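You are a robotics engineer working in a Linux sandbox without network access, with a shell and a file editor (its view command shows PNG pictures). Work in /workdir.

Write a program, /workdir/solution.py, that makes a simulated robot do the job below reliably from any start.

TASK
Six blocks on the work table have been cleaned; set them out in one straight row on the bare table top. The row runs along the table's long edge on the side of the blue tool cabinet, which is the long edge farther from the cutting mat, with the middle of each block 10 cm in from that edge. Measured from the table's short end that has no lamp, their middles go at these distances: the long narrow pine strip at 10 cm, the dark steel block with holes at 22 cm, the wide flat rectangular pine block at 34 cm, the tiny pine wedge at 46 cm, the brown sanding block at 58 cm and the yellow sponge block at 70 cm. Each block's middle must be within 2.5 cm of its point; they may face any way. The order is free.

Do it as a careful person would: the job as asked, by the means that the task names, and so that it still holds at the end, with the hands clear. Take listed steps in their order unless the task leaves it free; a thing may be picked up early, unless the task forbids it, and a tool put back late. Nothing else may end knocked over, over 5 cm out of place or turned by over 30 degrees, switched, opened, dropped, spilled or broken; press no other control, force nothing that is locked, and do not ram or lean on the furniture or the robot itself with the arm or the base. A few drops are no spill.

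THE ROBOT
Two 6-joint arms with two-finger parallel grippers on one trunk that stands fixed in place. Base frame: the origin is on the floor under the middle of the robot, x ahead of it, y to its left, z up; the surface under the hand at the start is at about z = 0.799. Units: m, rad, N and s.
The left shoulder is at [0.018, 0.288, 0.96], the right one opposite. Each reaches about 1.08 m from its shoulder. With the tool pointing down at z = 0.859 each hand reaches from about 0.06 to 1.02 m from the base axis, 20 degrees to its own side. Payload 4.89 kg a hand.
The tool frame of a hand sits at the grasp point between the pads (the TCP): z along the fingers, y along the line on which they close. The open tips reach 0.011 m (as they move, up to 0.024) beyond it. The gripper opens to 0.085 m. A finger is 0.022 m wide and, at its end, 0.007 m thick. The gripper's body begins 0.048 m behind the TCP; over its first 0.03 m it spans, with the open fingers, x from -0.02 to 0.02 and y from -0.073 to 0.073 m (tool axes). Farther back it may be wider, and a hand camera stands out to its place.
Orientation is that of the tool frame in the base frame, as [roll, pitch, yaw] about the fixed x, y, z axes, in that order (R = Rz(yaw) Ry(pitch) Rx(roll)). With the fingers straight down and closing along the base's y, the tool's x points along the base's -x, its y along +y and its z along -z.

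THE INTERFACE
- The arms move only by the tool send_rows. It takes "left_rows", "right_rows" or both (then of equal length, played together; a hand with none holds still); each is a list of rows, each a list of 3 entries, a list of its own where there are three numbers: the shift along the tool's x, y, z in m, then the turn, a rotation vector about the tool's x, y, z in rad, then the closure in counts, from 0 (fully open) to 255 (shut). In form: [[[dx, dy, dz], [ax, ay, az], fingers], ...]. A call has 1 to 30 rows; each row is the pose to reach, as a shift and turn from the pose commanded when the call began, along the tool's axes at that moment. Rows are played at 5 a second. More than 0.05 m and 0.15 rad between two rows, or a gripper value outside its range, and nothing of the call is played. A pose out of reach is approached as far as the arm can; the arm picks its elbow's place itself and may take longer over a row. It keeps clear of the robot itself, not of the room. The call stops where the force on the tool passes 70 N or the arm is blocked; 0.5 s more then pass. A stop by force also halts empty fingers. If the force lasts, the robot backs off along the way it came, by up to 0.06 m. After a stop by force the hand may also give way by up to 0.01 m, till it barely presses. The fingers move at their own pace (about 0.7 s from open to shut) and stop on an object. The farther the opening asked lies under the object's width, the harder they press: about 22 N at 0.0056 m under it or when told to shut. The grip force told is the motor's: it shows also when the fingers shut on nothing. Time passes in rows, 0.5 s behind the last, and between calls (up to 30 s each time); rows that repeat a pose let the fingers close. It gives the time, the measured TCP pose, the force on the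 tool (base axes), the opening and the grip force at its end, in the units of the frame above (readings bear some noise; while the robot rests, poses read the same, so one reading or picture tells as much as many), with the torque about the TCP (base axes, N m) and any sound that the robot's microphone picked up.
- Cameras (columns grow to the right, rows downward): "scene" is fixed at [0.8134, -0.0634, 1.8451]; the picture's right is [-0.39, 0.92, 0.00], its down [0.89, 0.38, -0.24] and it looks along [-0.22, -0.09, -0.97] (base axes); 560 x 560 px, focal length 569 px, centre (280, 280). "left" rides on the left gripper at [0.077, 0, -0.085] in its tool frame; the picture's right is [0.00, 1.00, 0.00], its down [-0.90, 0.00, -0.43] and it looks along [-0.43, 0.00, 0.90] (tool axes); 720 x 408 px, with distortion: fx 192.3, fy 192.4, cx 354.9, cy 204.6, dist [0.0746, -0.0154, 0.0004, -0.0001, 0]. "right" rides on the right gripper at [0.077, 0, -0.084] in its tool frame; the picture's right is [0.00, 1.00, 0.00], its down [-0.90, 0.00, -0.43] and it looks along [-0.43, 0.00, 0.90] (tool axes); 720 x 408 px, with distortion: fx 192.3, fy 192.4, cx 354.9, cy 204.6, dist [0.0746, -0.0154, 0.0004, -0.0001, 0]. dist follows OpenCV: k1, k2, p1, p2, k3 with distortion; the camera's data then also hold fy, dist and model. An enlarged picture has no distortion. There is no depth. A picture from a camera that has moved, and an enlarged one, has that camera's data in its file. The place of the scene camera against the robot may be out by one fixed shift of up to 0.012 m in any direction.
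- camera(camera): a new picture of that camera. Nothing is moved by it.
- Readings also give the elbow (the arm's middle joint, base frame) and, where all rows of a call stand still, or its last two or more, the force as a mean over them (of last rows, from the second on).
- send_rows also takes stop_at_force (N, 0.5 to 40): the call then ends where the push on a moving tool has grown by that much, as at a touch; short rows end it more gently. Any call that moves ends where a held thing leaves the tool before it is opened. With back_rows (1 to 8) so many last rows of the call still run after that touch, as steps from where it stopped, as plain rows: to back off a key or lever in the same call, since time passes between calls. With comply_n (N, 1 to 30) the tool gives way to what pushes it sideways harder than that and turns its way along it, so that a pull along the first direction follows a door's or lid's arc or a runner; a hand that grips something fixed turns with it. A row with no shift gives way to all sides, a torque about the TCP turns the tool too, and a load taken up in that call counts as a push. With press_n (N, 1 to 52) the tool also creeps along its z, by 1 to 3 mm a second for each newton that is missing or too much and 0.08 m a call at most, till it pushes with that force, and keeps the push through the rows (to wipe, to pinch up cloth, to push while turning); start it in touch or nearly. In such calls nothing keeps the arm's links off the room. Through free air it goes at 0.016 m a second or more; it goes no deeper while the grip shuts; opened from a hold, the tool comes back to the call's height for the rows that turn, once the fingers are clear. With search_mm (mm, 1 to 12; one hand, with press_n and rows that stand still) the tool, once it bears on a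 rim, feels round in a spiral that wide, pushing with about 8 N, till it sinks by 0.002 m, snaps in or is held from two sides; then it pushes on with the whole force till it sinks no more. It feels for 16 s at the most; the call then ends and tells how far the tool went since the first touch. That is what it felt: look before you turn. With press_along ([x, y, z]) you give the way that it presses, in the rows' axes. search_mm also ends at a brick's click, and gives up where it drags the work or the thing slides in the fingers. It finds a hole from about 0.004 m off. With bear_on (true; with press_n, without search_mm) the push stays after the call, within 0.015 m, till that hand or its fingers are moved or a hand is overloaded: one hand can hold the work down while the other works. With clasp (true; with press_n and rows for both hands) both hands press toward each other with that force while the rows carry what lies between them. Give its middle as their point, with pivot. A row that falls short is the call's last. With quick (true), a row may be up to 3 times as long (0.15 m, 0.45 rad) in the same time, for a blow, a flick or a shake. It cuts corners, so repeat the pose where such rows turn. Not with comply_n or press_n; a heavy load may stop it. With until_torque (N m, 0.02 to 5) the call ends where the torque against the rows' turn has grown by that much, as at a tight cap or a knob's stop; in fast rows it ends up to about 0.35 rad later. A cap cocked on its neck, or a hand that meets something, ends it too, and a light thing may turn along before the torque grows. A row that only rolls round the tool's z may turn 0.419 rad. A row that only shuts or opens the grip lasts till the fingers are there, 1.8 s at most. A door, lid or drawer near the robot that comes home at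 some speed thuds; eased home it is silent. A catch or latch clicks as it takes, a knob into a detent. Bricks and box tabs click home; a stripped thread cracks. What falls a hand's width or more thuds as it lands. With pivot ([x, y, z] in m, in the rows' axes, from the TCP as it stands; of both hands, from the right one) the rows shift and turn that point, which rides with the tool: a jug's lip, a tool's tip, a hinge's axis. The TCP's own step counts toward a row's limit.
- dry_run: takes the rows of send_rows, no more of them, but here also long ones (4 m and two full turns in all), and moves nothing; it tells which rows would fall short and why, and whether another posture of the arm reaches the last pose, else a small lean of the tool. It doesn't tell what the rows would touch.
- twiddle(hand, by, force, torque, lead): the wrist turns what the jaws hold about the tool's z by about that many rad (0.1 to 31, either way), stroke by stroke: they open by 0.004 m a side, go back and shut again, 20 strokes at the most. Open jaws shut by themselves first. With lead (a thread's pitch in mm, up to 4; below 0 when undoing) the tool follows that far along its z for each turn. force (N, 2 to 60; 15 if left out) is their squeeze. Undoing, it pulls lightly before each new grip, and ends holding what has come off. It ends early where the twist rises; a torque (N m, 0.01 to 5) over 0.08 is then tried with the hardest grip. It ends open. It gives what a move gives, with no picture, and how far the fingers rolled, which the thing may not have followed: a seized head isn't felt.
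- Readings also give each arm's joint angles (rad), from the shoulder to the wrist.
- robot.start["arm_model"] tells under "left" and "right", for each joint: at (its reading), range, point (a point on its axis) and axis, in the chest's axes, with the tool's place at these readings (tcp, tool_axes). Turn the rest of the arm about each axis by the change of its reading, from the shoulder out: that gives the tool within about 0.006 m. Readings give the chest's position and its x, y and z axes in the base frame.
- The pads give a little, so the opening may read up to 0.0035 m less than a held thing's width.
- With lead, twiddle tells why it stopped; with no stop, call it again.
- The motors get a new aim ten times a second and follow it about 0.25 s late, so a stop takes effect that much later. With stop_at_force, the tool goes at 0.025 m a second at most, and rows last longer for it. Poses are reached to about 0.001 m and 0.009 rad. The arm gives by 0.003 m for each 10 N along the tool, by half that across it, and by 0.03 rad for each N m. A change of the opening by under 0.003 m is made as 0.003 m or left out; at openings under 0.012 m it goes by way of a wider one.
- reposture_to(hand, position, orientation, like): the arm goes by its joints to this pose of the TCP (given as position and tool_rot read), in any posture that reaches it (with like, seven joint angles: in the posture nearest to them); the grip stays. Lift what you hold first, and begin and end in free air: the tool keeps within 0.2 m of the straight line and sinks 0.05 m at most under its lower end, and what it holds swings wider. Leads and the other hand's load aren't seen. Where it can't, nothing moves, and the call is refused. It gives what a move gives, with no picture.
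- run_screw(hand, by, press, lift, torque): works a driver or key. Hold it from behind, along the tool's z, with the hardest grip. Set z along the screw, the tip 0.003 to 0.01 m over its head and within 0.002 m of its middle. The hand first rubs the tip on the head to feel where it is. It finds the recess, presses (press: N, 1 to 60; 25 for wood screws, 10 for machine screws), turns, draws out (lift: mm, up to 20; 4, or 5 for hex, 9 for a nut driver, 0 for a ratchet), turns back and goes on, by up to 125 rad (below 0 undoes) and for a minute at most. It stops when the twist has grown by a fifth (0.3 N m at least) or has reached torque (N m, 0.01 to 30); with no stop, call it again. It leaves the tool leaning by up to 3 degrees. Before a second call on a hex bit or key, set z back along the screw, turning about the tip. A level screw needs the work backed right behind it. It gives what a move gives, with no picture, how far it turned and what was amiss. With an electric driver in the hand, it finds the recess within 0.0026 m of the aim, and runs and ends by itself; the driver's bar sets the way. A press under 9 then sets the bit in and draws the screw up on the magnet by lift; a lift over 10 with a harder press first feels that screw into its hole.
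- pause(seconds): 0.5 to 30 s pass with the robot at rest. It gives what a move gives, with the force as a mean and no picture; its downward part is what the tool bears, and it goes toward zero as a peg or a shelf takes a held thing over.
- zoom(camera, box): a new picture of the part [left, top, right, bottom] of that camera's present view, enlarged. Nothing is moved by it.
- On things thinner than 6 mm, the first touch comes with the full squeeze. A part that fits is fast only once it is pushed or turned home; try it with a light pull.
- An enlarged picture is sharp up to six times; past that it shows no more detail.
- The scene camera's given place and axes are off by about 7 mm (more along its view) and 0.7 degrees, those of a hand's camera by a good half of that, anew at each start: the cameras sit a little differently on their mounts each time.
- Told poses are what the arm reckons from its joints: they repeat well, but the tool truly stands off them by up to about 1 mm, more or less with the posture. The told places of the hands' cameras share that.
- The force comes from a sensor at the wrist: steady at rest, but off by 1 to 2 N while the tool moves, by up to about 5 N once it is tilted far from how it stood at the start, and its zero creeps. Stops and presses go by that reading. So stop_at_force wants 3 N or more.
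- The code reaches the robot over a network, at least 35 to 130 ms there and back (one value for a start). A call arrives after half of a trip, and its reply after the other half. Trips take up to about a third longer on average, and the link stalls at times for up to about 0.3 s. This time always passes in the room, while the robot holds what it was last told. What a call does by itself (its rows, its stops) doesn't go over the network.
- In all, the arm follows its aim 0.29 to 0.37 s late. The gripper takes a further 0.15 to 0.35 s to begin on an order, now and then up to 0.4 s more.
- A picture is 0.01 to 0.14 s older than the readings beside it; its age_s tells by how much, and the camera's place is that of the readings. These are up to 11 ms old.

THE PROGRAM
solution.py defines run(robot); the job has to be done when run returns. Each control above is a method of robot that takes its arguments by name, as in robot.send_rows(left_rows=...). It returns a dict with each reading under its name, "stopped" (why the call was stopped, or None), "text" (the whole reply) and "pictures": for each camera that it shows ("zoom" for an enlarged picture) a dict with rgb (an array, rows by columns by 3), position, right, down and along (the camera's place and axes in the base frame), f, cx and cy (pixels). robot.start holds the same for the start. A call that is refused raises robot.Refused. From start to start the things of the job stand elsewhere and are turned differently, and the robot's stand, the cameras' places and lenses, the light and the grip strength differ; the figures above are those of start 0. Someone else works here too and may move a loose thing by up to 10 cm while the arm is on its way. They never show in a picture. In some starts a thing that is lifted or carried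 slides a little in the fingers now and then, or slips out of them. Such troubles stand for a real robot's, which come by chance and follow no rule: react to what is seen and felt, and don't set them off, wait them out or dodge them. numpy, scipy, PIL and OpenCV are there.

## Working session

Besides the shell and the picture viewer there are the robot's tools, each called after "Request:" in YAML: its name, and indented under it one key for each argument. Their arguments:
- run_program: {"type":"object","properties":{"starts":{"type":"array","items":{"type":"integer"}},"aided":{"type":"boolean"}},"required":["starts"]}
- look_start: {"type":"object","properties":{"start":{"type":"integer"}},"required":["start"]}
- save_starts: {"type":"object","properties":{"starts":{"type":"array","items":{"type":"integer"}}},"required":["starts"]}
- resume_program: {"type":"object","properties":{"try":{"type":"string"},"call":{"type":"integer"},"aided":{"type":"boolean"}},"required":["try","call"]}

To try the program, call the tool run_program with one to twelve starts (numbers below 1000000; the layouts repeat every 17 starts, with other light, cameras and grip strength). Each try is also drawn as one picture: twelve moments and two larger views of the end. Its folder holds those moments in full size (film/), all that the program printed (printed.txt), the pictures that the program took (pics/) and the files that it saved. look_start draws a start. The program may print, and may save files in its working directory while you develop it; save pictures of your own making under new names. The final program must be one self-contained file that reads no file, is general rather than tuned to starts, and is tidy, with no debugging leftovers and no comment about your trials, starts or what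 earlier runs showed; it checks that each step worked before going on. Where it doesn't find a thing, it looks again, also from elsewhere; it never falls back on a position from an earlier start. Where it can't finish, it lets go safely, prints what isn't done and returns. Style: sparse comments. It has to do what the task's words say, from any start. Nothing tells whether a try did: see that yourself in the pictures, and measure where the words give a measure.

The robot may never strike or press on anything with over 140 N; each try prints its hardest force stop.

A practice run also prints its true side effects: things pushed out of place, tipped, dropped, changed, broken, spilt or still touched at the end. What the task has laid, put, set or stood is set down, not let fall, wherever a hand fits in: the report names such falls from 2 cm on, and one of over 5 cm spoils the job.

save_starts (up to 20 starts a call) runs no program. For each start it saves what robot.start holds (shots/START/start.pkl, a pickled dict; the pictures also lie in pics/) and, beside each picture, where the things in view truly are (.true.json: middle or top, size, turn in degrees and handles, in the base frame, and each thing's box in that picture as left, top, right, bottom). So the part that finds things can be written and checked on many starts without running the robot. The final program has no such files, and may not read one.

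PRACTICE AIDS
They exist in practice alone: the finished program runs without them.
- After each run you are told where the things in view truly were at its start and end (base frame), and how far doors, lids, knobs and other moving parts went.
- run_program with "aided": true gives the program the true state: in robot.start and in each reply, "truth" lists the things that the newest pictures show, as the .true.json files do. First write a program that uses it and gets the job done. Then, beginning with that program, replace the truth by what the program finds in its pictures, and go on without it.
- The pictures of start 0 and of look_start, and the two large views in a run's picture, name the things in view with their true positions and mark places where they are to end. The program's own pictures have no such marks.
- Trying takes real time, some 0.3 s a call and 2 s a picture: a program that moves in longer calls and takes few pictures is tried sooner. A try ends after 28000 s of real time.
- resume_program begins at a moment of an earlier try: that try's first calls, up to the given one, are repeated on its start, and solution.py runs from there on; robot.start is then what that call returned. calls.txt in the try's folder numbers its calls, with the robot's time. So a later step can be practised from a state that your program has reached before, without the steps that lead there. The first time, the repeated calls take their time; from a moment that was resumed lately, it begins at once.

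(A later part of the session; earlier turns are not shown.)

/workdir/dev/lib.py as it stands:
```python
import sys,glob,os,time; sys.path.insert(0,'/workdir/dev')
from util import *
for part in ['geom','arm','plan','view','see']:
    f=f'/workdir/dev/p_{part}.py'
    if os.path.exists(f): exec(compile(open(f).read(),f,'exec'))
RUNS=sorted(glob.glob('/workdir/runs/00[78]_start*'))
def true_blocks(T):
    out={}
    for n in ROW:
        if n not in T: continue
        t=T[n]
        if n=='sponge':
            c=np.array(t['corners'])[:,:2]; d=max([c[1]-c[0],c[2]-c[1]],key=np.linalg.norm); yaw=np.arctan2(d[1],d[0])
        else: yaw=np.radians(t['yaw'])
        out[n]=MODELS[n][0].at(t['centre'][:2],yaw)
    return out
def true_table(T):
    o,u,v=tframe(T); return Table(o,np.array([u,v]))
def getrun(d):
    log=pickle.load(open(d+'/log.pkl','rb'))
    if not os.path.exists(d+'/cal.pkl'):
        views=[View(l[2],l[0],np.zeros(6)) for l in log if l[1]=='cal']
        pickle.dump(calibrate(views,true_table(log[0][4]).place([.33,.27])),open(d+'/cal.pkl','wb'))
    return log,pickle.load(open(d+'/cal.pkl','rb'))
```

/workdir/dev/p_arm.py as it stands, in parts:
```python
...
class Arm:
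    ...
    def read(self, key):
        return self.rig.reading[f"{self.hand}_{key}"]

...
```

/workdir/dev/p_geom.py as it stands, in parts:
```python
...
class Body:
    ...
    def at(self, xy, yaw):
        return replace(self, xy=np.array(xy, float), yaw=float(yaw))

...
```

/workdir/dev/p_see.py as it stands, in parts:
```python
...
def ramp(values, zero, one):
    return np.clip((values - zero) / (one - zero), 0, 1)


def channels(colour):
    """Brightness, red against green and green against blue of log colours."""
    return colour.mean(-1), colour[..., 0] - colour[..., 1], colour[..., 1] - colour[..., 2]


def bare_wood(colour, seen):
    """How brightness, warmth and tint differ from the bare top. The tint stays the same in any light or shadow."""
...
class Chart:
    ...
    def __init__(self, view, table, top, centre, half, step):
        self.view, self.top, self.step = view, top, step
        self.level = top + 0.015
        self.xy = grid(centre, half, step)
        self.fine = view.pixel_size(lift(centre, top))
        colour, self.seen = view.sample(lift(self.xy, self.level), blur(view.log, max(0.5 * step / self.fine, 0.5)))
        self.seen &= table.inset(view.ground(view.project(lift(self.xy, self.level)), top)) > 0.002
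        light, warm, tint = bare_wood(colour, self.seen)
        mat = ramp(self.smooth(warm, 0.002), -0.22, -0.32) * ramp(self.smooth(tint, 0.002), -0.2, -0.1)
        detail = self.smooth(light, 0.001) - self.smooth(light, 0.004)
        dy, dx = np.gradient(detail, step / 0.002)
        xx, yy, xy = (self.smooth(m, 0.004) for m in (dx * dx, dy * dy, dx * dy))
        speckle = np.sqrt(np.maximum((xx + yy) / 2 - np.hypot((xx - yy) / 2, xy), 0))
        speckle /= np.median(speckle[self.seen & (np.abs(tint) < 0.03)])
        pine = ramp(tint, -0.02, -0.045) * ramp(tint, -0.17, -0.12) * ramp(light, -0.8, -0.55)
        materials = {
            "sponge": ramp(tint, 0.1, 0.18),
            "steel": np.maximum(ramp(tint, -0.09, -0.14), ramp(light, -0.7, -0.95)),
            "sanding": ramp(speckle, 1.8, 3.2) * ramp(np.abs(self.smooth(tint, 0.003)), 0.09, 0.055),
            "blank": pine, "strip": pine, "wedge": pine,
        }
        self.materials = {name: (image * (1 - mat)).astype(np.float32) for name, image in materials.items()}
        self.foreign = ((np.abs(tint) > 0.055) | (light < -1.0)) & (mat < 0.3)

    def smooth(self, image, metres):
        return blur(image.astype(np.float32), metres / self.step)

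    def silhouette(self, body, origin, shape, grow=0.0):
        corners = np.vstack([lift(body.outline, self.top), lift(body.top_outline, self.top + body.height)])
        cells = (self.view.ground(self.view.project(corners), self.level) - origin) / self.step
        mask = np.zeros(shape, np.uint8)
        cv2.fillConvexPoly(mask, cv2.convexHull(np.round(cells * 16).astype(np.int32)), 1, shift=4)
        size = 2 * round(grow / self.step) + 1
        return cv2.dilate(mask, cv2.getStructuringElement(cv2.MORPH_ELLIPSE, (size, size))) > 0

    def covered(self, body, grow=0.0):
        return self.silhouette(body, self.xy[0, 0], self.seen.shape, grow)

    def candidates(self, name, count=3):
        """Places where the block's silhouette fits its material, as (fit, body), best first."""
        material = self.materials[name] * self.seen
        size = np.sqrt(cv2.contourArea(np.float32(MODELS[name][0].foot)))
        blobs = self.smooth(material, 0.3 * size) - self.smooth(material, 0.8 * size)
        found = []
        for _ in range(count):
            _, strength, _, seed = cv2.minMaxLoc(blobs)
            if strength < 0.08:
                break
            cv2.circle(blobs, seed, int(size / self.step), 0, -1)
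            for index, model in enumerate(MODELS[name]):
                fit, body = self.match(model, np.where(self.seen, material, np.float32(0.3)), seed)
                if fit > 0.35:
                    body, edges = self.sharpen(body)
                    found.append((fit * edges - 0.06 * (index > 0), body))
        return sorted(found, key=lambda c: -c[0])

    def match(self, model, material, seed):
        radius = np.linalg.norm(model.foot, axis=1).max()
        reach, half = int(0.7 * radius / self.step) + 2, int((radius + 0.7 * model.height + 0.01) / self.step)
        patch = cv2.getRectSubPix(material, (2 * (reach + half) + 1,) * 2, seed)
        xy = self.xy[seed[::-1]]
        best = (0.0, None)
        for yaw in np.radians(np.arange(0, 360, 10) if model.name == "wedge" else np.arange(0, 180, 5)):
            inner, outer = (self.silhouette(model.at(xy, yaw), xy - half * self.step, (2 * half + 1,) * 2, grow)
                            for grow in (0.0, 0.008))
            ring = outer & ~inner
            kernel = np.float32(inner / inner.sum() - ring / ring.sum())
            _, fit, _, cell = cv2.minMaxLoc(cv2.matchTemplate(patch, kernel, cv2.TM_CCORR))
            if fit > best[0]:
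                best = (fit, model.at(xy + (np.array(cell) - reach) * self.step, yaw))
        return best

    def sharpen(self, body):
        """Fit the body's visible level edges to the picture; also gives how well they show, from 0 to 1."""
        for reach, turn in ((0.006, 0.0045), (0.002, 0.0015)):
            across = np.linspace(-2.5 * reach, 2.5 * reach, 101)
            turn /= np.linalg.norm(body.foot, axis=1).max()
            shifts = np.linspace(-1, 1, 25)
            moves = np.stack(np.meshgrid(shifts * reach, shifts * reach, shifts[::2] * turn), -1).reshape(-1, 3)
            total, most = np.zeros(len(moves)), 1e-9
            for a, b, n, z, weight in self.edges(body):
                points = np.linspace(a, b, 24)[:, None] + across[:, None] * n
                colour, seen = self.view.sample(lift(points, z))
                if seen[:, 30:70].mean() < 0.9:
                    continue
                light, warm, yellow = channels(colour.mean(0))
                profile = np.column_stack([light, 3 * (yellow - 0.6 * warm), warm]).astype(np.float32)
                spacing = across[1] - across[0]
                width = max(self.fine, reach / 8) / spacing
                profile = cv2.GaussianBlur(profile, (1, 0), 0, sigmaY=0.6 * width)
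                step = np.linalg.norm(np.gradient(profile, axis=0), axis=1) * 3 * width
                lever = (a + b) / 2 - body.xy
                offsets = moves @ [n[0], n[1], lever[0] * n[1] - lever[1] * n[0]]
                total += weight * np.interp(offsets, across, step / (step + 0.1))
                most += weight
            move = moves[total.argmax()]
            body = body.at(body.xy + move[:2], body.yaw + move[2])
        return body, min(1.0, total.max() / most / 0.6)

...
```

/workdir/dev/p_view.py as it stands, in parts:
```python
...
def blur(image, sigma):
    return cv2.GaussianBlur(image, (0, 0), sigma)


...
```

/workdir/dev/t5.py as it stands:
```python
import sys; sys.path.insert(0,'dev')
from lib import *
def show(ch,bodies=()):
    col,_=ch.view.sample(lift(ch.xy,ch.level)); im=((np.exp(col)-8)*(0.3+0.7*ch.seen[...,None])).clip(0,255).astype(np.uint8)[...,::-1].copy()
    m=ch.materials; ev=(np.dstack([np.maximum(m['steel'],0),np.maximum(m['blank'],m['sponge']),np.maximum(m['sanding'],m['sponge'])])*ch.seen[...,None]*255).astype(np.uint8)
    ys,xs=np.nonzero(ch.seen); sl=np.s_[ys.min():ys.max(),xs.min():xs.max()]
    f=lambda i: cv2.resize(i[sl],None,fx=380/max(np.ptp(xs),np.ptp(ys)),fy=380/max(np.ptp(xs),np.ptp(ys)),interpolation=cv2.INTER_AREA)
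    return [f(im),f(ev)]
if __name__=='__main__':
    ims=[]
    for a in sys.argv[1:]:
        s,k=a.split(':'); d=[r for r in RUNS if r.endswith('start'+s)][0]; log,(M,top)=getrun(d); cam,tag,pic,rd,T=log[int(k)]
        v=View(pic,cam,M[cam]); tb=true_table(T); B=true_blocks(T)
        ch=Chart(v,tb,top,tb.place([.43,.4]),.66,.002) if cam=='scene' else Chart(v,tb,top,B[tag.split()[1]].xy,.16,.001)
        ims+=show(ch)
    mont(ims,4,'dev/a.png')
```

View /workdir/dev/a.png

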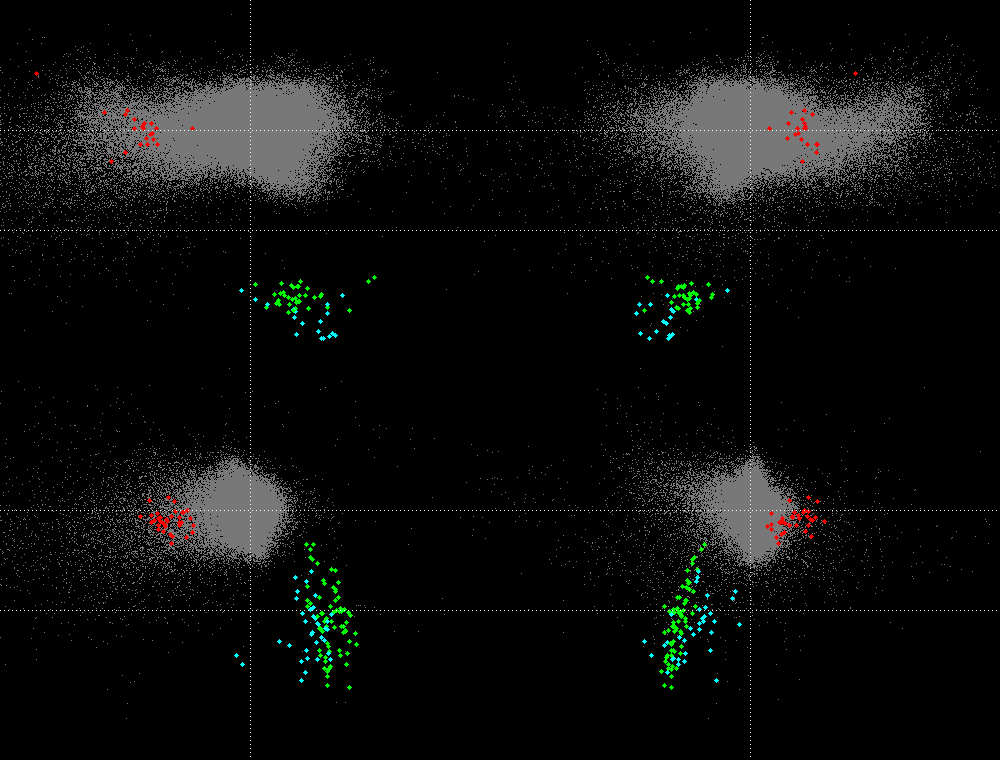

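```bash
cd /workdir; python3 - <<'E'
s=open('dev/p_see.py').read()
a=s.index("        light, warm, tint = bare_wood(colour, self.seen)\n        mat = ramp"); b=s.index("    def smooth(")
s=s[:a]+'''        light, warm, tint = bare_wood(colour, self.seen)
        wood = self.seen & (np.abs(tint) < 0.04) & (warm > -0.3) & (light > -0.7)
        light, warm, tint = (image - self.background(image, wood) for image in (light, warm, tint))
        mat = ramp(self.smooth(warm, 0.002), -0.27, -0.4)
        pale = ramp(0.35 * np.clip(light, 0, 0.12) - tint, 0.01, 0.1)
        pine = pale * ramp(tint, -0.18, -0.13) * ramp(light, -0.75, -0.5)
        materials = {
            "sponge": ramp(tint, 0.08, 0.16),
            "steel": np.maximum(ramp(tint, -0.08, -0.14), ramp(light, -0.8, -1.1)) * ramp(warm, 0.15, 0.05),
            "sanding": (ramp(self.speckle(light, wood), 1.3, 3.5) * ramp(np.abs(self.smooth(tint, 0.003)), 0.09, 0.055)
                        * ramp(self.smooth(light, 0.002), 0.04, -0.04)),
            "blank": pine, "strip": pine, "wedge": pine,
        }
        self.materials = {name: (image * (1 - mat)).astype(np.float32) for name, image in materials.items()}
        self.foreign = ((np.abs(tint) > 0.055) | (light < -1.0)) & (mat < 0.3)

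    def background(self, image, wood):
        cell = round(0.01 / self.step)
        coarse = np.pad(np.where(wood, image, np.inf)[::cell, ::cell], 9, constant_values=np.inf)
        windows = np.lib.stride_tricks.sliding_window_view(coarse, (19, 19))
        windows = np.sort(windows.reshape(*windows.shape[:2], -1))
        median = np.take_along_axis(windows, np.isfinite(windows).sum(-1, keepdims=True) // 2, -1)[..., 0]
        return blur(cv2.resize(np.float32(np.nan_to_num(median, posinf=0.0)), image.shape[::-1]), cell)

    def speckle(self, light, wood):
        """Fine roughness in every direction, as a multiple of the bare top's."""
        lag = round(0.002 / self.step)
        roughness = [np.abs(2 * light - np.roll(light, shift, (0, 1)) - np.roll(light, -shift, (0, 1)))
                     for shift in lag * np.array([[1, 0], [0, 1], [1, 1], [1, -1]])]
        least = np.min([cv2.medianBlur(np.uint8(np.clip(1000 * r, 0, 255)), 6 * lag + 1) for r in roughness], axis=0)
        return least / max(np.median(least[wood]), 6)

'''+s[b:]
s=s.replace('''            if fit > best[0]:
                best = (fit, model.at(xy + (np.array(cell) - reach) * self.step, yaw))
        return best
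''','''            if fit > best[0]:
                level = np.percentile(patch[cell[1]:, cell[0]:][:len(inner), :len(inner)][inner], 75)
                best = (fit, level, model.at(xy + (np.array(cell) - reach) * self.step, yaw))
        return best[0] / max(best[1], 0.5), best[2]
''').replace("best = (0.0, None)","best = (0.0, 1.0, None)")
s=s.replace("np.column_stack([light, 3 * (yellow - 0.6 * warm), warm])","np.column_stack([light, 3 * (yellow - 0.6 * warm), warm, rough])")
s=s.replace('''                light, warm, yellow = channels(colour.mean(0))
''','''                light, warm, yellow = channels(colour.mean(0))
                rough = colour.mean(-1).std(0) * (2 if body.name == "sanding" else 0)
''').replace("np.float32(0.3)","np.float32(0.2)").replace("strength < 0.08","strength < 0.05")
open('dev/p_see.py','w').write(s)
E
time OMP_NUM_THREADS=1 python3 dev/t4.py; python3 dev/t5.py 0:45 12:45 0:27 6:27 14:29 6:35
```

```text
scene sponge 52 q [0.68, 0.71, 0.8] q-alt [0.19, 0.2, 0.24] far [0.0, 0.0] ex [1.87, 4.0] ey [1.46, 5.13] yaw [0.33, 1.61] ('_start4', 9)
scene steel 52 q [0.0, 0.0, 0.73] q-alt [0.0, 0.0, 0.2] far [0.61, 0.63] ex [0.6, 2.33] ey [0.77, 4.67] yaw [0.0, 2.15] ('_start0', 45)
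scene blank 52 q [0.57, 0.68, 0.77] q-alt [0.57, 0.68, 0.77] far [0.58, 0.6] ex [0.69, 2.81] ey [0.53, 2.58] yaw [0.0, 0.65] ('_start1', 45)
scene strip 52 q [0.65, 0.69, 0.75] q-alt [-0.05, 0.01, 0.23] far [0.52, 0.54] ex [0.92, 2.51] ey [0.86, 2.99] yaw [0.19, 0.39] ('_start9', 27)
scene sanding 52 q [0.0, 0.0, 0.52] q-alt [-0.47, -0.44, 0.12] far [0.45, 0.49] ex [1.09, 11.56] ey [1.41, 4.09] yaw [0.23, 5.92] ('_start7', 27)
scene wedge 52 q [0.0, 0.54, 0.59] q-alt [-0.0, 0.01, 0.07] far [0.61, 0.69] ex [0.82, 8.33] ey [0.73, 6.43] yaw [1.96, 140.39] ('_start0', 45)
hand sponge 18 q [0.71, 0.75, 0.79] q-alt [0.26, 0.28, 0.39] far [0.0, 0.0] ex [2.87, 4.46] ey [1.79, 3.31] yaw [0.44, 1.36] ('_start6', 17)
hand steel 18 q [0.79, 0.8, 0.85] q-alt [0.11, 0.13, 0.14] far [0.6, 0.63] ex [0.71, 2.12] ey [0.89, 1.65] yaw [0.0, 0.36] ('_start6', 35)
hand blank 18 q [0.77, 0.78, 0.82] q-alt [0.77, 0.78, 0.82] far [0.19, 0.23] ex [0.59, 1.89] ey [0.35, 1.18] yaw [0.0, 0.22] ('_start2', 29)
hand strip 18 q [0.71, 0.78, 0.82] q-alt [0.41, 0.43, 0.46] far [0.32, 0.47] ex [0.47, 2.59] ey [0.89, 1.77] yaw [0.0, 0.19] ('_start5', 11)
hand sanding 21 q [0.62, 0.67, 0.75] q-alt [0.23, 0.31, 0.45] far [0.35, 0.48] ex [3.5, 7.42] ey [0.94, 3.64] yaw [0.23, 1.59] ('_start8', 29)
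hand wedge 18 q [0.57, 0.58, 0.65] q-alt [0.05, 0.08, 0.12] far [0.51, 0.59] ex [0.99, 2.12] ey [0.71, 2.27] yaw [0.52, 2.0] ('_start1', 17)
real	1m20.005s
user	2m34.085s
sys	0m2.220s
```

View /workdir/dev/a.png

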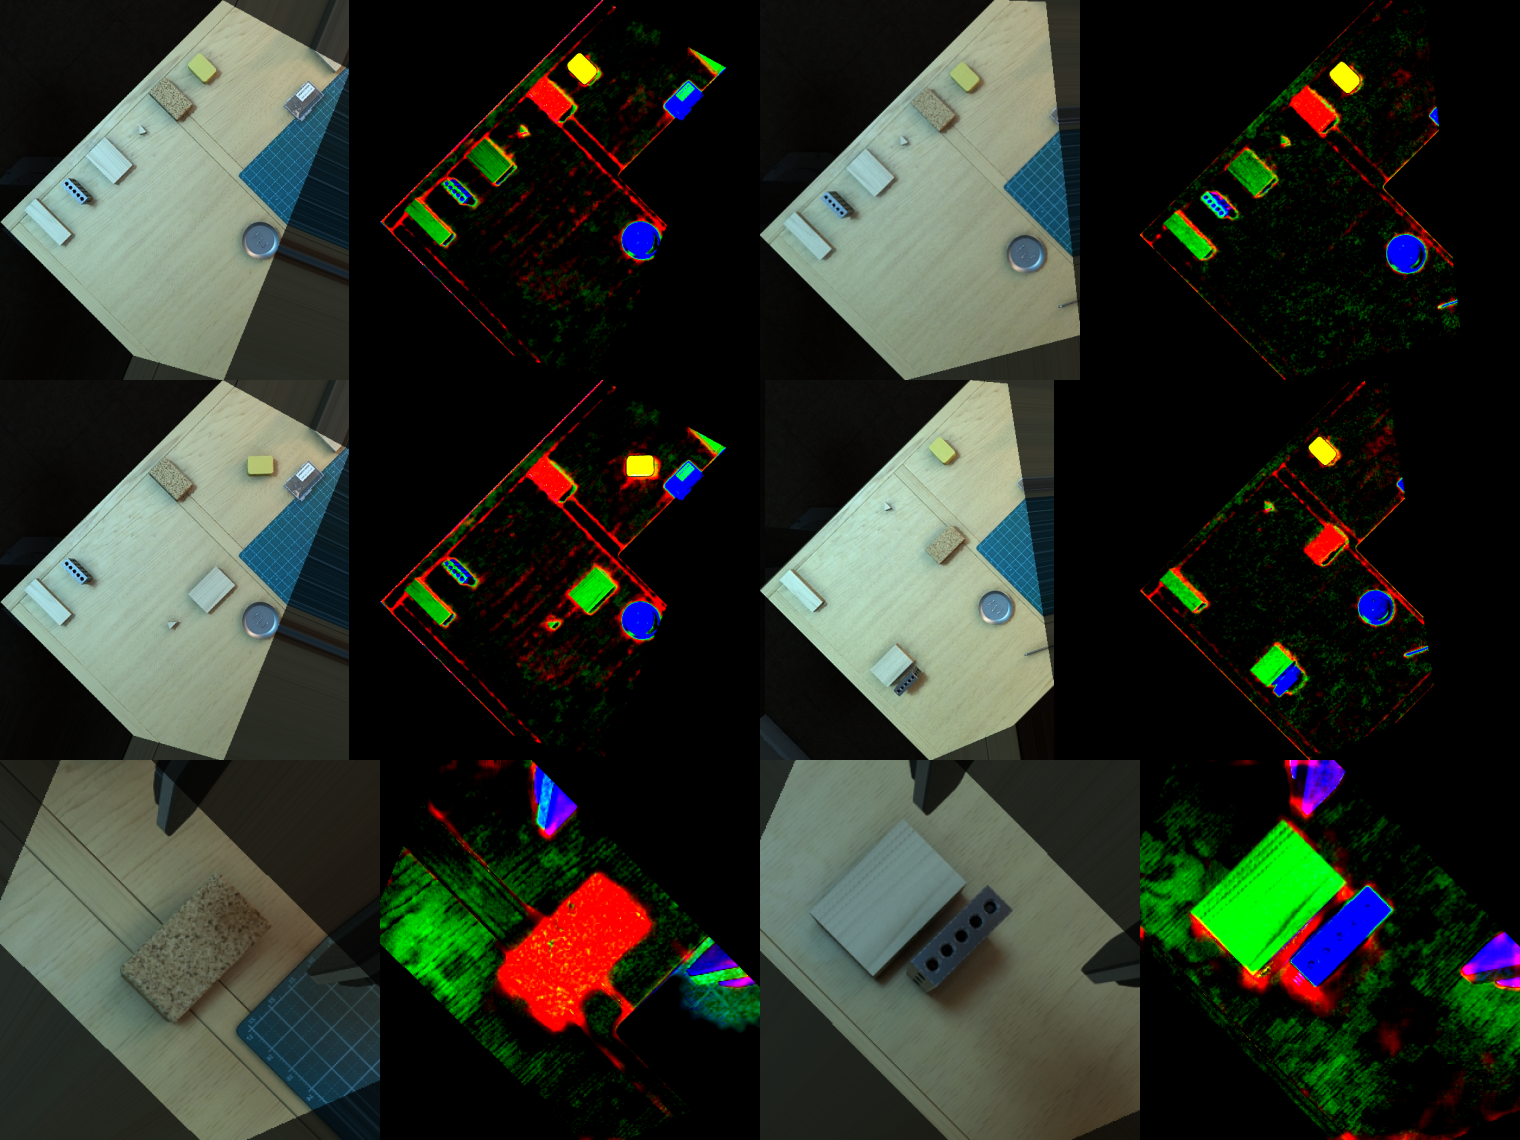

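```bash
cd /workdir; ls; ls dev runs; cat dev/p_geom.py
```

```text
dev
pics
runs
shots
solution.py
start0
dev:
R.pkl
a.png
cal.py
lib.py
m0.png
m1.png
mont.py
p_aided.py
p_arm.py
p_geom.py
p_plan.py
p_see.py
p_view.py
t1.py
t2.py
t3.py
t4.py
t5.py
t6.py
util.py

runs:
002_start0
006_start0
006_start2
006_start8
007_start0
007_start2
007_start4
007_start6
007_start7
007_start9
008_start1
008_start10
008_start11
008_start12
008_start13
008_start14
008_start15
008_start16
008_start19
008_start3
008_start5
008_start8
"""Set six blocks out in a row along the work table's edge."""
from dataclasses import dataclass, replace
from itertools import combinations, product

import cv2
import numpy as np
from scipy.optimize import least_squares
from scipy.spatial.transform import Rotation

NOMINAL_TOP = 0.799
TABLE_LENGTH, TABLE_WIDTH = 1.72, 0.85
ROW_INSET = 0.10
ROW = {"strip": 0.10, "steel": 0.22, "blank": 0.34, "wedge": 0.46, "sanding": 0.58, "sponge": 0.70}
HANDS = ("left", "right")
FULL_OPENING = 0.085
UP = np.array([0.0, 0.0, 1.0])


def wrap(angle):
    return (angle + np.pi) % (2 * np.pi) - np.pi


def turn2(angle):
    c, s = np.cos(angle), np.sin(angle)
    return np.array([[c, -s], [s, c]])


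def lift(xy, z):
    xy = np.asarray(xy, float)
    return np.concatenate([xy, np.full(xy.shape[:-1] + (1,), z)], axis=-1)


def rectangle(length, width):
    return np.array([[-1, -1], [1, -1], [1, 1], [-1, 1]]) * [length / 2, width / 2]


def normals(outline):
    sides = np.roll(outline, -1, axis=0) - outline
    return sides[:, ::-1] * [1, -1] / np.linalg.norm(sides, axis=1, keepdims=True)


def outside(outline, xy):
    """Signed distance of points from a convex, anticlockwise outline."""
    n = normals(outline)
    return (xy @ n.T - (n * outline).sum(1)).max(-1)


@dataclass(frozen=True, eq=False)
class Body:
    """A convex solid on the table: its foot, and its crest at some height if that is smaller."""
    name: str
    foot: np.ndarray
    height: float
    crest: np.ndarray = None
    xy: np.ndarray = (0.0, 0.0)
    yaw: float = 0.0

    @property
    def outline(self):
        return self.foot @ turn2(self.yaw).T + self.xy

    @property
    def top_outline(self):
        return self.outline if self.crest is None else self.crest @ turn2(self.yaw).T + self.xy

    def at(self, xy, yaw):
        return replace(self, xy=np.array(xy, float), yaw=float(yaw))

    def underside(self):
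        corners = self.outline
        steps = np.linspace(0, 1, 10, endpoint=False)[:, None, None]
        rim = (corners + steps * (np.roll(corners, -1, axis=0) - corners)).reshape(-1, 2)
        return lift(np.concatenate([self.xy + k * (rim - self.xy) for k in (1, 0.6, 0.2)]), 0.0)


def toppled_wedge(side, height, ridge):
    return Body("wedge", rectangle(side, 0.019), height, rectangle(0.0002, 0.019) + [ridge, 0])


# Each block as it normally stands, then as it may lie after a fall; in the order of search.
MODELS = {
    "sponge": [Body("sponge", rectangle(0.064, 0.046), 0.027), Body("sponge", rectangle(0.064, 0.027), 0.046)],
    "steel": [Body("steel", rectangle(0.076, 0.0254), 0.051), Body("steel", rectangle(0.076, 0.051), 0.0254),
              Body("steel", rectangle(0.051, 0.0254), 0.076)],
    "blank": [Body("blank", rectangle(0.110, 0.075), 0.019)],
    "strip": [Body("strip", rectangle(0.140, 0.045), 0.019), Body("strip", rectangle(0.140, 0.019), 0.045)],
    "sanding": [Body("sanding", rectangle(0.110, 0.062), 0.030), Body("sanding", rectangle(0.110, 0.030), 0.062)],
    "wedge": [Body("wedge", np.array([[-0.0145, -0.0095], [0.0145, -0.0095], [0.0053, 0.0095]]), 0.019),
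              toppled_wedge(0.029, 0.019, 0.0053), toppled_wedge(0.0275, 0.020, 0.0076),
              toppled_wedge(0.021, 0.0262, 0.002)],
}


def clearance(points, obstacles):
    gaps = [np.maximum(outside(o.outline, points[:, :2]), points[:, 2] - o.height).min() for o in obstacles]
    return min(gaps, default=1.0)


@dataclass(frozen=True)
class Table:
    """The corner where the row starts; the axes run along the row's edge and in from it."""
    corner: np.ndarray
    axes: np.ndarray

    @property
    def yaw(self):
        return np.arctan2(self.axes[0, 1], self.axes[0, 0])

    def place(self, uv):
        return self.corner + np.asarray(uv) @ self.axes

    def goal(self, name):
        return self.place([ROW[name], ROW_INSET])

    def inset(self, xy):
        uv = (xy - self.corner) @ self.axes.T
        return np.minimum(uv, [TABLE_LENGTH, TABLE_WIDTH] - uv).min(-1)
```

```bash
cd /workdir; cat dev/p_arm.py dev/p_plan.py
```

```text
# ---------------------------------------------------------------- arms

@dataclass(frozen=True, eq=False)
class Pose:
    """Tool pose: fingers down, turned by yaw, then tilted about the closing line."""
    p: np.ndarray
    yaw: float = 0.0
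    tilt: float = 0.0

    @property
    def axes(self):
        c, s, ct, st = np.cos(self.yaw), np.sin(self.yaw), np.cos(self.tilt), np.sin(self.tilt)
        return np.array([[-c * ct, -s, -c * st], [-s * ct, c, -s * st], [st, 0.0, -ct]])

    def raised(self, dz):
        return replace(self, p=self.p + dz * UP)

    def toward(self, other, k):
        return Pose(self.p + k * (other.p - self.p), self.yaw + k * (other.yaw - self.yaw),
                    self.tilt + k * (other.tilt - self.tilt))


def tip_reach(opening):
    """How far the finger tips, which swing on an arc, stand beyond the TCP."""
    return np.sqrt(0.05715 ** 2 - (opening / 2 - 0.0059) ** 2) - 0.0328


def gripper_points(pose, opening):
    """Points on the hand's hull, in the base frame."""
    tip = tip_reach(opening)
    fingers = [[x, side * (opening / 2 + k * thick), tip - back]
               for back, thick in ((0, 0.007), (0.012, 0.008), (0.024, 0.012), (0.038, 0.020), (0.055, 0.032))
               for x in (-0.011, 0, 0.011) for side in (-1, 1) for k in (0, 1)]
    palm = [[x, y, -0.048] for x in (-0.02, 0.02) for y in np.linspace(-0.073, 0.073, 9)]
    wrist = [[x, y, -0.078] for x in (-0.042, 0.042) for y in (-0.04, -0.02, 0, 0.02, 0.04)]
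    camera = [[x, y, -0.062] for x in (0.055, 0.08, 0.105) for y in (-0.025, 0, 0.025)]
    return pose.p + np.array(fingers + palm + wrist + camera) @ pose.axes.T


class Arm:
    MAX_STRETCH, MIN_STRETCH, MAX_ROLL = 0.808, 0.17, 2.9

    def __init__(self, rig, hand):
        self.rig, self.hand = rig, hand
        self.side = 1 if hand == "left" else -1
        self.opening = FULL_OPENING
        self.home = Pose(np.array([0.40, 0.52 * self.side, 1.08]))
        model = rig.reading["arm_model"][hand]
        points, axes = np.array(model["point"]), np.array(model["axis"])
        self.base = points[0] + rig.reading["chest position"]
        self.offset = (points[5] - points[0]) @ axes[1]
        self.link = np.linalg.norm(np.cross(points[5] - points[4], axes[5]) - np.cross(points[5] - points[4], axes[5])) + \
            np.linalg.norm(np.cross(points[6] - points[4], axes[4]) - np.cross(points[6] - points[4], axes[4])) + 0.1
        self.hand_length = np.linalg.norm(np.cross(np.array(model["tcp"]) - points[5], axes[5]))

    def read(self, key):
        return self.rig.reading[f"{self.hand}_{key}"]

    def posture(self, pose):
        """Heading of the arm's plane, distance from shoulder to wrist, and roll of the last joint."""
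        axes = pose.axes
        centre = pose.p - self.hand_length * axes[:, 2] - self.base
        radius = max(np.hypot(centre[0], centre[1]), abs(self.offset))
        heading = np.arctan2(centre[1], centre[0]) - np.arcsin(self.offset / radius)
        across = np.array([-np.sin(heading), np.cos(heading), 0.0])
        ahead = np.cross(axes[:, 2], across)
        ahead /= np.linalg.norm(ahead)
        stretch = np.linalg.norm(centre - self.offset * across - self.link * ahead)
        return heading, stretch, np.arctan2(ahead @ axes[:, 1], -ahead @ axes[:, 0])

    def unwound(self, pose):
        """The same pose with the yaw that lies within the last joint's range."""
        heading = self.posture(pose)[0]
        return replace(pose, yaw=heading + wrap(pose.yaw - heading))

    def reaches(self, pose):
        heading, stretch, roll = self.posture(pose)
        return (self.MIN_STRETCH < stretch < self.MAX_STRETCH and abs(roll) < self.MAX_ROLL
                and abs(pose.yaw - heading) < self.MAX_ROLL)

    def frame(self):
        return np.array(self.read("position")), Rotation.from_euler("xyz", self.read("tool_rot")).as_matrix()

    def pose(self):
        p, axes = self.frame()
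        return self.unwound(Pose(p, np.arctan2(-axes[0, 1], axes[1, 1]), np.arctan2(axes[2, 0], -axes[2, 2])))

    def rows(self, poses):
        p, axes = self.frame()
        counts = int(np.clip(round((FULL_OPENING - self.opening) * 3000), 0, 255))
        return {f"{self.hand}_rows": [[((q.p - p) @ axes).tolist(),
                                      Rotation.from_matrix(axes.T @ q.axes).as_rotvec().tolist(), counts]
                                     for q in poses]}

    def move(self, *waypoints, step=0.04, **options):
        """Go through the waypoints with a gentle start and end. True if the last one is reached."""
        path = [self.pose(), *waypoints]
        spans = [max(np.linalg.norm(b.p - a.p) / step, np.hypot(b.yaw - a.yaw, b.tilt - a.tilt) / 0.13, 1e-3)
                 for a, b in zip(path, path[1:])]
        poses = []
        for a, b, span in zip(path, path[1:], spans):
            pace = np.convolve(np.ones(int(np.ceil(span))), [0.25, 0.5, 0.25])
            poses += [a.toward(b, k) for k in np.cumsum(pace) / pace.sum()]
        for part in np.array_split(np.array(poses), -(-len(poses) // 20)):
            if self.rig.call("send_rows", **self.rows(part), **options)["stopped"]:
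                return False
        return np.linalg.norm(self.frame()[0] - path[-1].p) < 0.008

    def grip(self, opening):
        self.opening = min(opening, FULL_OPENING)
        here = self.pose()
        rows = self.rows([here])
        rows[f"{self.hand}_rows"][0][:2] = [[0.0] * 3] * 2
        self.rig.call("send_rows", **rows)


# ---------------------------------------------------------------- planning

HOVER = 0.085
TILTS = (0.0, 0.15, -0.15, 0.3, -0.3, 0.45, -0.45, 0.6, 0.75)


@dataclass(frozen=True, eq=False)
class Plan:
    cost: float
    arm: Arm
    block: Body
    width: float
    opening: float
    pick: Pose
    placed: Body = None
    place: Pose = None


def grips(block):
    """Ways to close the jaws on a block: middle between the pads, tool yaw, width and a cost."""
    corners = block.outline
    ways = []
    for n, a, b in zip(normals(corners), corners, np.roll(corners, -1, axis=0)):
        depth = (a - corners) @ n
        width, length = depth.max(), np.linalg.norm(b - a)
        if width > FULL_OPENING - 0.008:
            continue
        middle = corners[depth > width - 0.001].mean(0) + n * width / 2
        yaw = np.arctan2(-n[0], n[1])
        ways.append((middle, yaw, width, width / length))
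        if len(corners) == 3:
            ways.append((middle, yaw + np.pi, width, width / length))
        elif length > 0.10:
            ways += [(middle + slide * (b - a) / length, yaw, width, width / length + 70 * abs(slide))
                     for slide in (-0.028, -0.014, 0.014, 0.028)]
    return ways


def crowding(gap):
    return 6 * max(0.0, 1 - gap / 0.015) ** 2


def straining(arm, pose):
    _, stretch, roll = arm.posture(pose)
    return 12 * max(0.0, stretch - 0.76) + 10 * max(0.0, 0.28 - stretch) + 0.1 * abs(roll)


class Planner:
    def __init__(self, arms, table, top):
        self.arms, self.table, self.top = arms, table, top

    def hand_gap(self, pose, opening, obstacles):
        points = gripper_points(pose, opening) - self.top * UP
        return clearance(points, obstacles) if points[-37:, 2].min() > 0.012 else -1.0

    def picks(self, block, obstacles, arms):
        near = [o for o in obstacles if outside(o.outline, block.xy) < 0.22]
        tip_heights = {max(0.004, block.height - 0.036), max(0.004, block.height - 0.024)}
        for (middle, yaw, width, cost), tip_height, tilt, arm in product(grips(block), tip_heights, TILTS, arms):
            tip = tip_reach(width - 0.003)
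            pad = tip - min(block.height - tip_height, 0.036) / 2
            z = self.top + tip_height + tip * np.cos(tilt) + 0.011 * abs(np.sin(tilt))
            xy = middle + pad * np.sin(tilt) * np.array([np.cos(yaw), np.sin(yaw)])
            pose = arm.unwound(Pose(lift(xy, z), yaw, tilt))
            if not (arm.reaches(pose) and arm.reaches(pose.raised(HOVER))):
                continue
            openings = [min(width + spare, FULL_OPENING) for spare in (0.024, 0.016, 0.010, 0.007)]
            gap, opening = max((min(self.hand_gap(pose, o, near), 1.5 * (o - width)), o) for o in openings)
            if gap > 0.001:
                yield Plan(cost + 4 * abs(tilt) + 20 * tip_height + crowding(gap) + straining(arm, pose),
                           arm, block, width, opening, pose)

    def best(self, block, spots, obstacles, arms=None):
        """The cheapest way to bring a block to one of the spots, given as (xy, cost), or None."""
        targets = []
        for (xy, cost), quarter in product(spots, range(4)):
            placed = block.at(xy, self.table.yaw + quarter * np.pi / 2)
            near = [o for o in obstacles if outside(o.outline, xy) < 0.22]
            gap = clearance(placed.underside(), near)
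            if gap > 0.005:
                targets.append((placed, near, cost + crowding(gap - 0.005) + 0.5 * (quarter % 2 == 0)))
        best = None
        for pick in sorted(self.picks(block, obstacles, arms or self.arms), key=lambda plan: plan.cost):
            for placed, near, cost in targets:
                if best and pick.cost + cost >= best.cost:
                    continue
                turn = placed.yaw - block.yaw
                xy = placed.xy + turn2(turn) @ (pick.pick.p[:2] - block.xy)
                pose = pick.arm.unwound(Pose(lift(xy, pick.pick.p[2]), pick.pick.yaw + turn, pick.pick.tilt))
                if not all(pick.arm.reaches(q) and pick.arm.reaches(q.raised(HOVER))
                           for q in (pose, pick.pick.toward(pose, 0.5))):
                    continue
                gap = self.hand_gap(pose, min(pick.width + 0.014, FULL_OPENING), near)
                cost += pick.cost + crowding(gap) + straining(pick.arm, pose) + 0.2 * abs(pose.yaw - pick.pick.yaw)
                if gap > 0.003 and (best is None or cost < best.cost):
                    best = replace(pick, cost=cost, placed=placed, place=pose)
        return best

    def route(self, plan, obstacles):
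        """Waypoints that carry the block round the other things, or else over them."""
        start, end = plan.pick, plan.place
        held = (plan.block.underside() + self.top * UP - start.p) @ start.axes
        way = end.p - start.p
        aside = np.cross(UP, way) / max(np.linalg.norm(way), 1e-6)
        for height, detour in product((0.035, 0.048, 0.07, 0.095), (0, 0.05, -0.05, 0.1, -0.1, 0.16, -0.16)):
            via = start.toward(end, 0.5)
            path = [q.raised(height) for q in (start, replace(via, p=via.p + detour * aside), end)]
            poses = [a.toward(b, k) for a, b in zip(path, path[1:]) for k in np.linspace(0, 1, 16)]
            points = np.concatenate([np.vstack([q.p + held @ q.axes.T, gripper_points(q, plan.width)]) for q in poses])
            if (all(plan.arm.reaches(q) for q in poses) and self.table.inset(path[1].p[:2]) > 0.05
                    and clearance(points - self.top * UP, obstacles) > 0.012):
                return path if detour else path[::2]
        return [start.raised(0.095), end.raised(0.095)]
```

```bash
cd /workdir; cat dev/p_view.py
```

```text
# ---------------------------------------------------------------- cameras

class View:
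    """An undistorted picture, with the camera's place corrected by the error of its mount."""

    def __init__(self, picture, camera, mount):
        self.picture, self.camera = picture, camera
        self.log = np.log(picture["rgb"].astype(np.float32) + 8)
        self.clear = np.ones(self.log.shape[:2], np.uint8)
        self.f, self.centre = picture["f"], np.array([picture["cx"], picture["cy"]]) - 0.5
        self.correct(mount)

    def correct(self, mount):
        told = np.column_stack([self.picture[key] for key in ("right", "down", "along")])
        self.position = self.picture["position"] + told @ mount[:3]
        self.axes = told @ Rotation.from_rotvec(mount[3:]).as_matrix()

    def project(self, points):
        local = (points - self.position) @ self.axes
        return self.centre + self.f * local[..., :2] / np.maximum(local[..., 2:], 1e-3)

    def ground(self, pixels, z):
        rays = lift((pixels - self.centre) / self.f, 1.0) @ self.axes.T
        return self.position[:2] + rays[..., :2] * (z - self.position[2]) / rays[..., 2:]

    def hide(self, points):
        hull = cv2.convexHull(np.clip(self.project(points), -5000, 5000).astype(np.int32))
        cv2.fillConvexPoly(self.clear, hull, 0)

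    def sample(self, points, image=None):
        """The image at a 2-D array of points, and which of them are in sight."""
        pixels = np.clip(self.project(points), -9, 9999).astype(np.float32)
        values = cv2.remap(self.log if image is None else image, pixels, None, cv2.INTER_LINEAR,
                           borderMode=cv2.BORDER_REPLICATE)
        return values, cv2.remap(self.clear, pixels, None, cv2.INTER_NEAREST) > 0

    def pixel_size(self, point):
        return np.linalg.norm(point - self.position) / self.f


def grid(centre, half, step):
    span = np.arange(-half, half + step / 2, step)
    return centre + np.dstack(np.meshgrid(span, span))


def blur(image, sigma):
    return cv2.GaussianBlur(image, (0, 0), sigma)


def grain(view, points):
    """The wood grain seen from above, evened out in contrast."""
    values, seen = view.sample(points, view.log.mean(2))
    detail = blur(values, 1) - blur(values, 3)
    return detail / np.sqrt(blur(detail ** 2, 5) + 2e-5) * seen, seen


def grain_matches(first, second, reach, half=24):
    """Pixels of the first grain picture, and how far the same spot lies shifted in the second."""
    both = cv2.erode((first[1] & second[1]).astype(np.uint8), np.ones((2 * half, 2 * half)))
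    rim = half + reach
    found = []
    for y, x in product(range(rim, len(both) - rim, half), repeat=2):
        if not both[y, x]:
            continue
        fit = cv2.matchTemplate(second[0][y - rim:y + rim, x - rim:x + rim],
                                first[0][y - half:y + half, x - half:x + half], cv2.TM_CCOEFF_NORMED)
        _, peak, _, (i, j) = cv2.minMaxLoc(fit)
        if peak < 0.45 or not (0 < i < 2 * reach and 0 < j < 2 * reach):
            continue
        fine = [(a - c) / (2 * (a - 2 * b + c) - 1e-9) for a, b, c in (fit[j, i - 1:i + 2], fit[j - 1:j + 2, i])]
        fit[max(j - 4, 0):j + 5, max(i - 4, 0):i + 5] = 0
        if fit.max() < peak - 0.05:
            found.append([y, x, i - reach + fine[0], j - reach + fine[1]])
    found = np.array(found).reshape(-1, 4)
    return tuple(found[:, :2].T.astype(int)), found[:, 2:]


def calibrate(views, centre):
    """The cameras' mount errors and the table's height that make all views of the grain agree, or None."""
    cameras = ("scene",) + HANDS
    spread = np.r_[[0.012] * 6, ([0.004] * 3 + [0.007] * 3) * 2, 0.008]
    state, pairs = np.zeros(19), []

    def misfit(state):
        for view in views:
            view.correct(state[6 * cameras.index(view.camera):][:6])
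        z = NOMINAL_TOP + state[18]
        return 1000 * np.concatenate([a.ground(p, z) - b.ground(q, z) for a, p, b, q in pairs])

    def softened(state, scale):
        errors = misfit(state).ravel()
        return np.r_[np.sign(errors) * scale * np.sqrt(np.log1p((errors / scale) ** 2)), 2 * state / spread]

    for reach, scales in ((48, (8, 2)), (8, (1.5,))):
        points = lift(grid(centre, 0.36, 0.001), NOMINAL_TOP + state[18])
        pairs = []
        for (a, grain_a), (b, grain_b) in combinations([(view, grain(view, points)) for view in views], 2):
            where, shift = grain_matches(grain_a, grain_b, reach)
            pairs.append((a, a.project(points[where]), b, b.project(points[where] + lift(shift / 1000, 0.0))))
        if min(sum(len(p) for a, p, b, _ in pairs if name in (a.camera, b.camera)) for name in cameras) < 30:
            return None
        for scale in scales:
            state = least_squares(softened, state, x_scale=spread, args=(scale,)).x
        if np.median(np.linalg.norm(misfit(state), axis=1)) > 3:
            return None
    return dict(zip(cameras, state[:18].reshape(3, 6))), NOMINAL_TOP + state[18]
```

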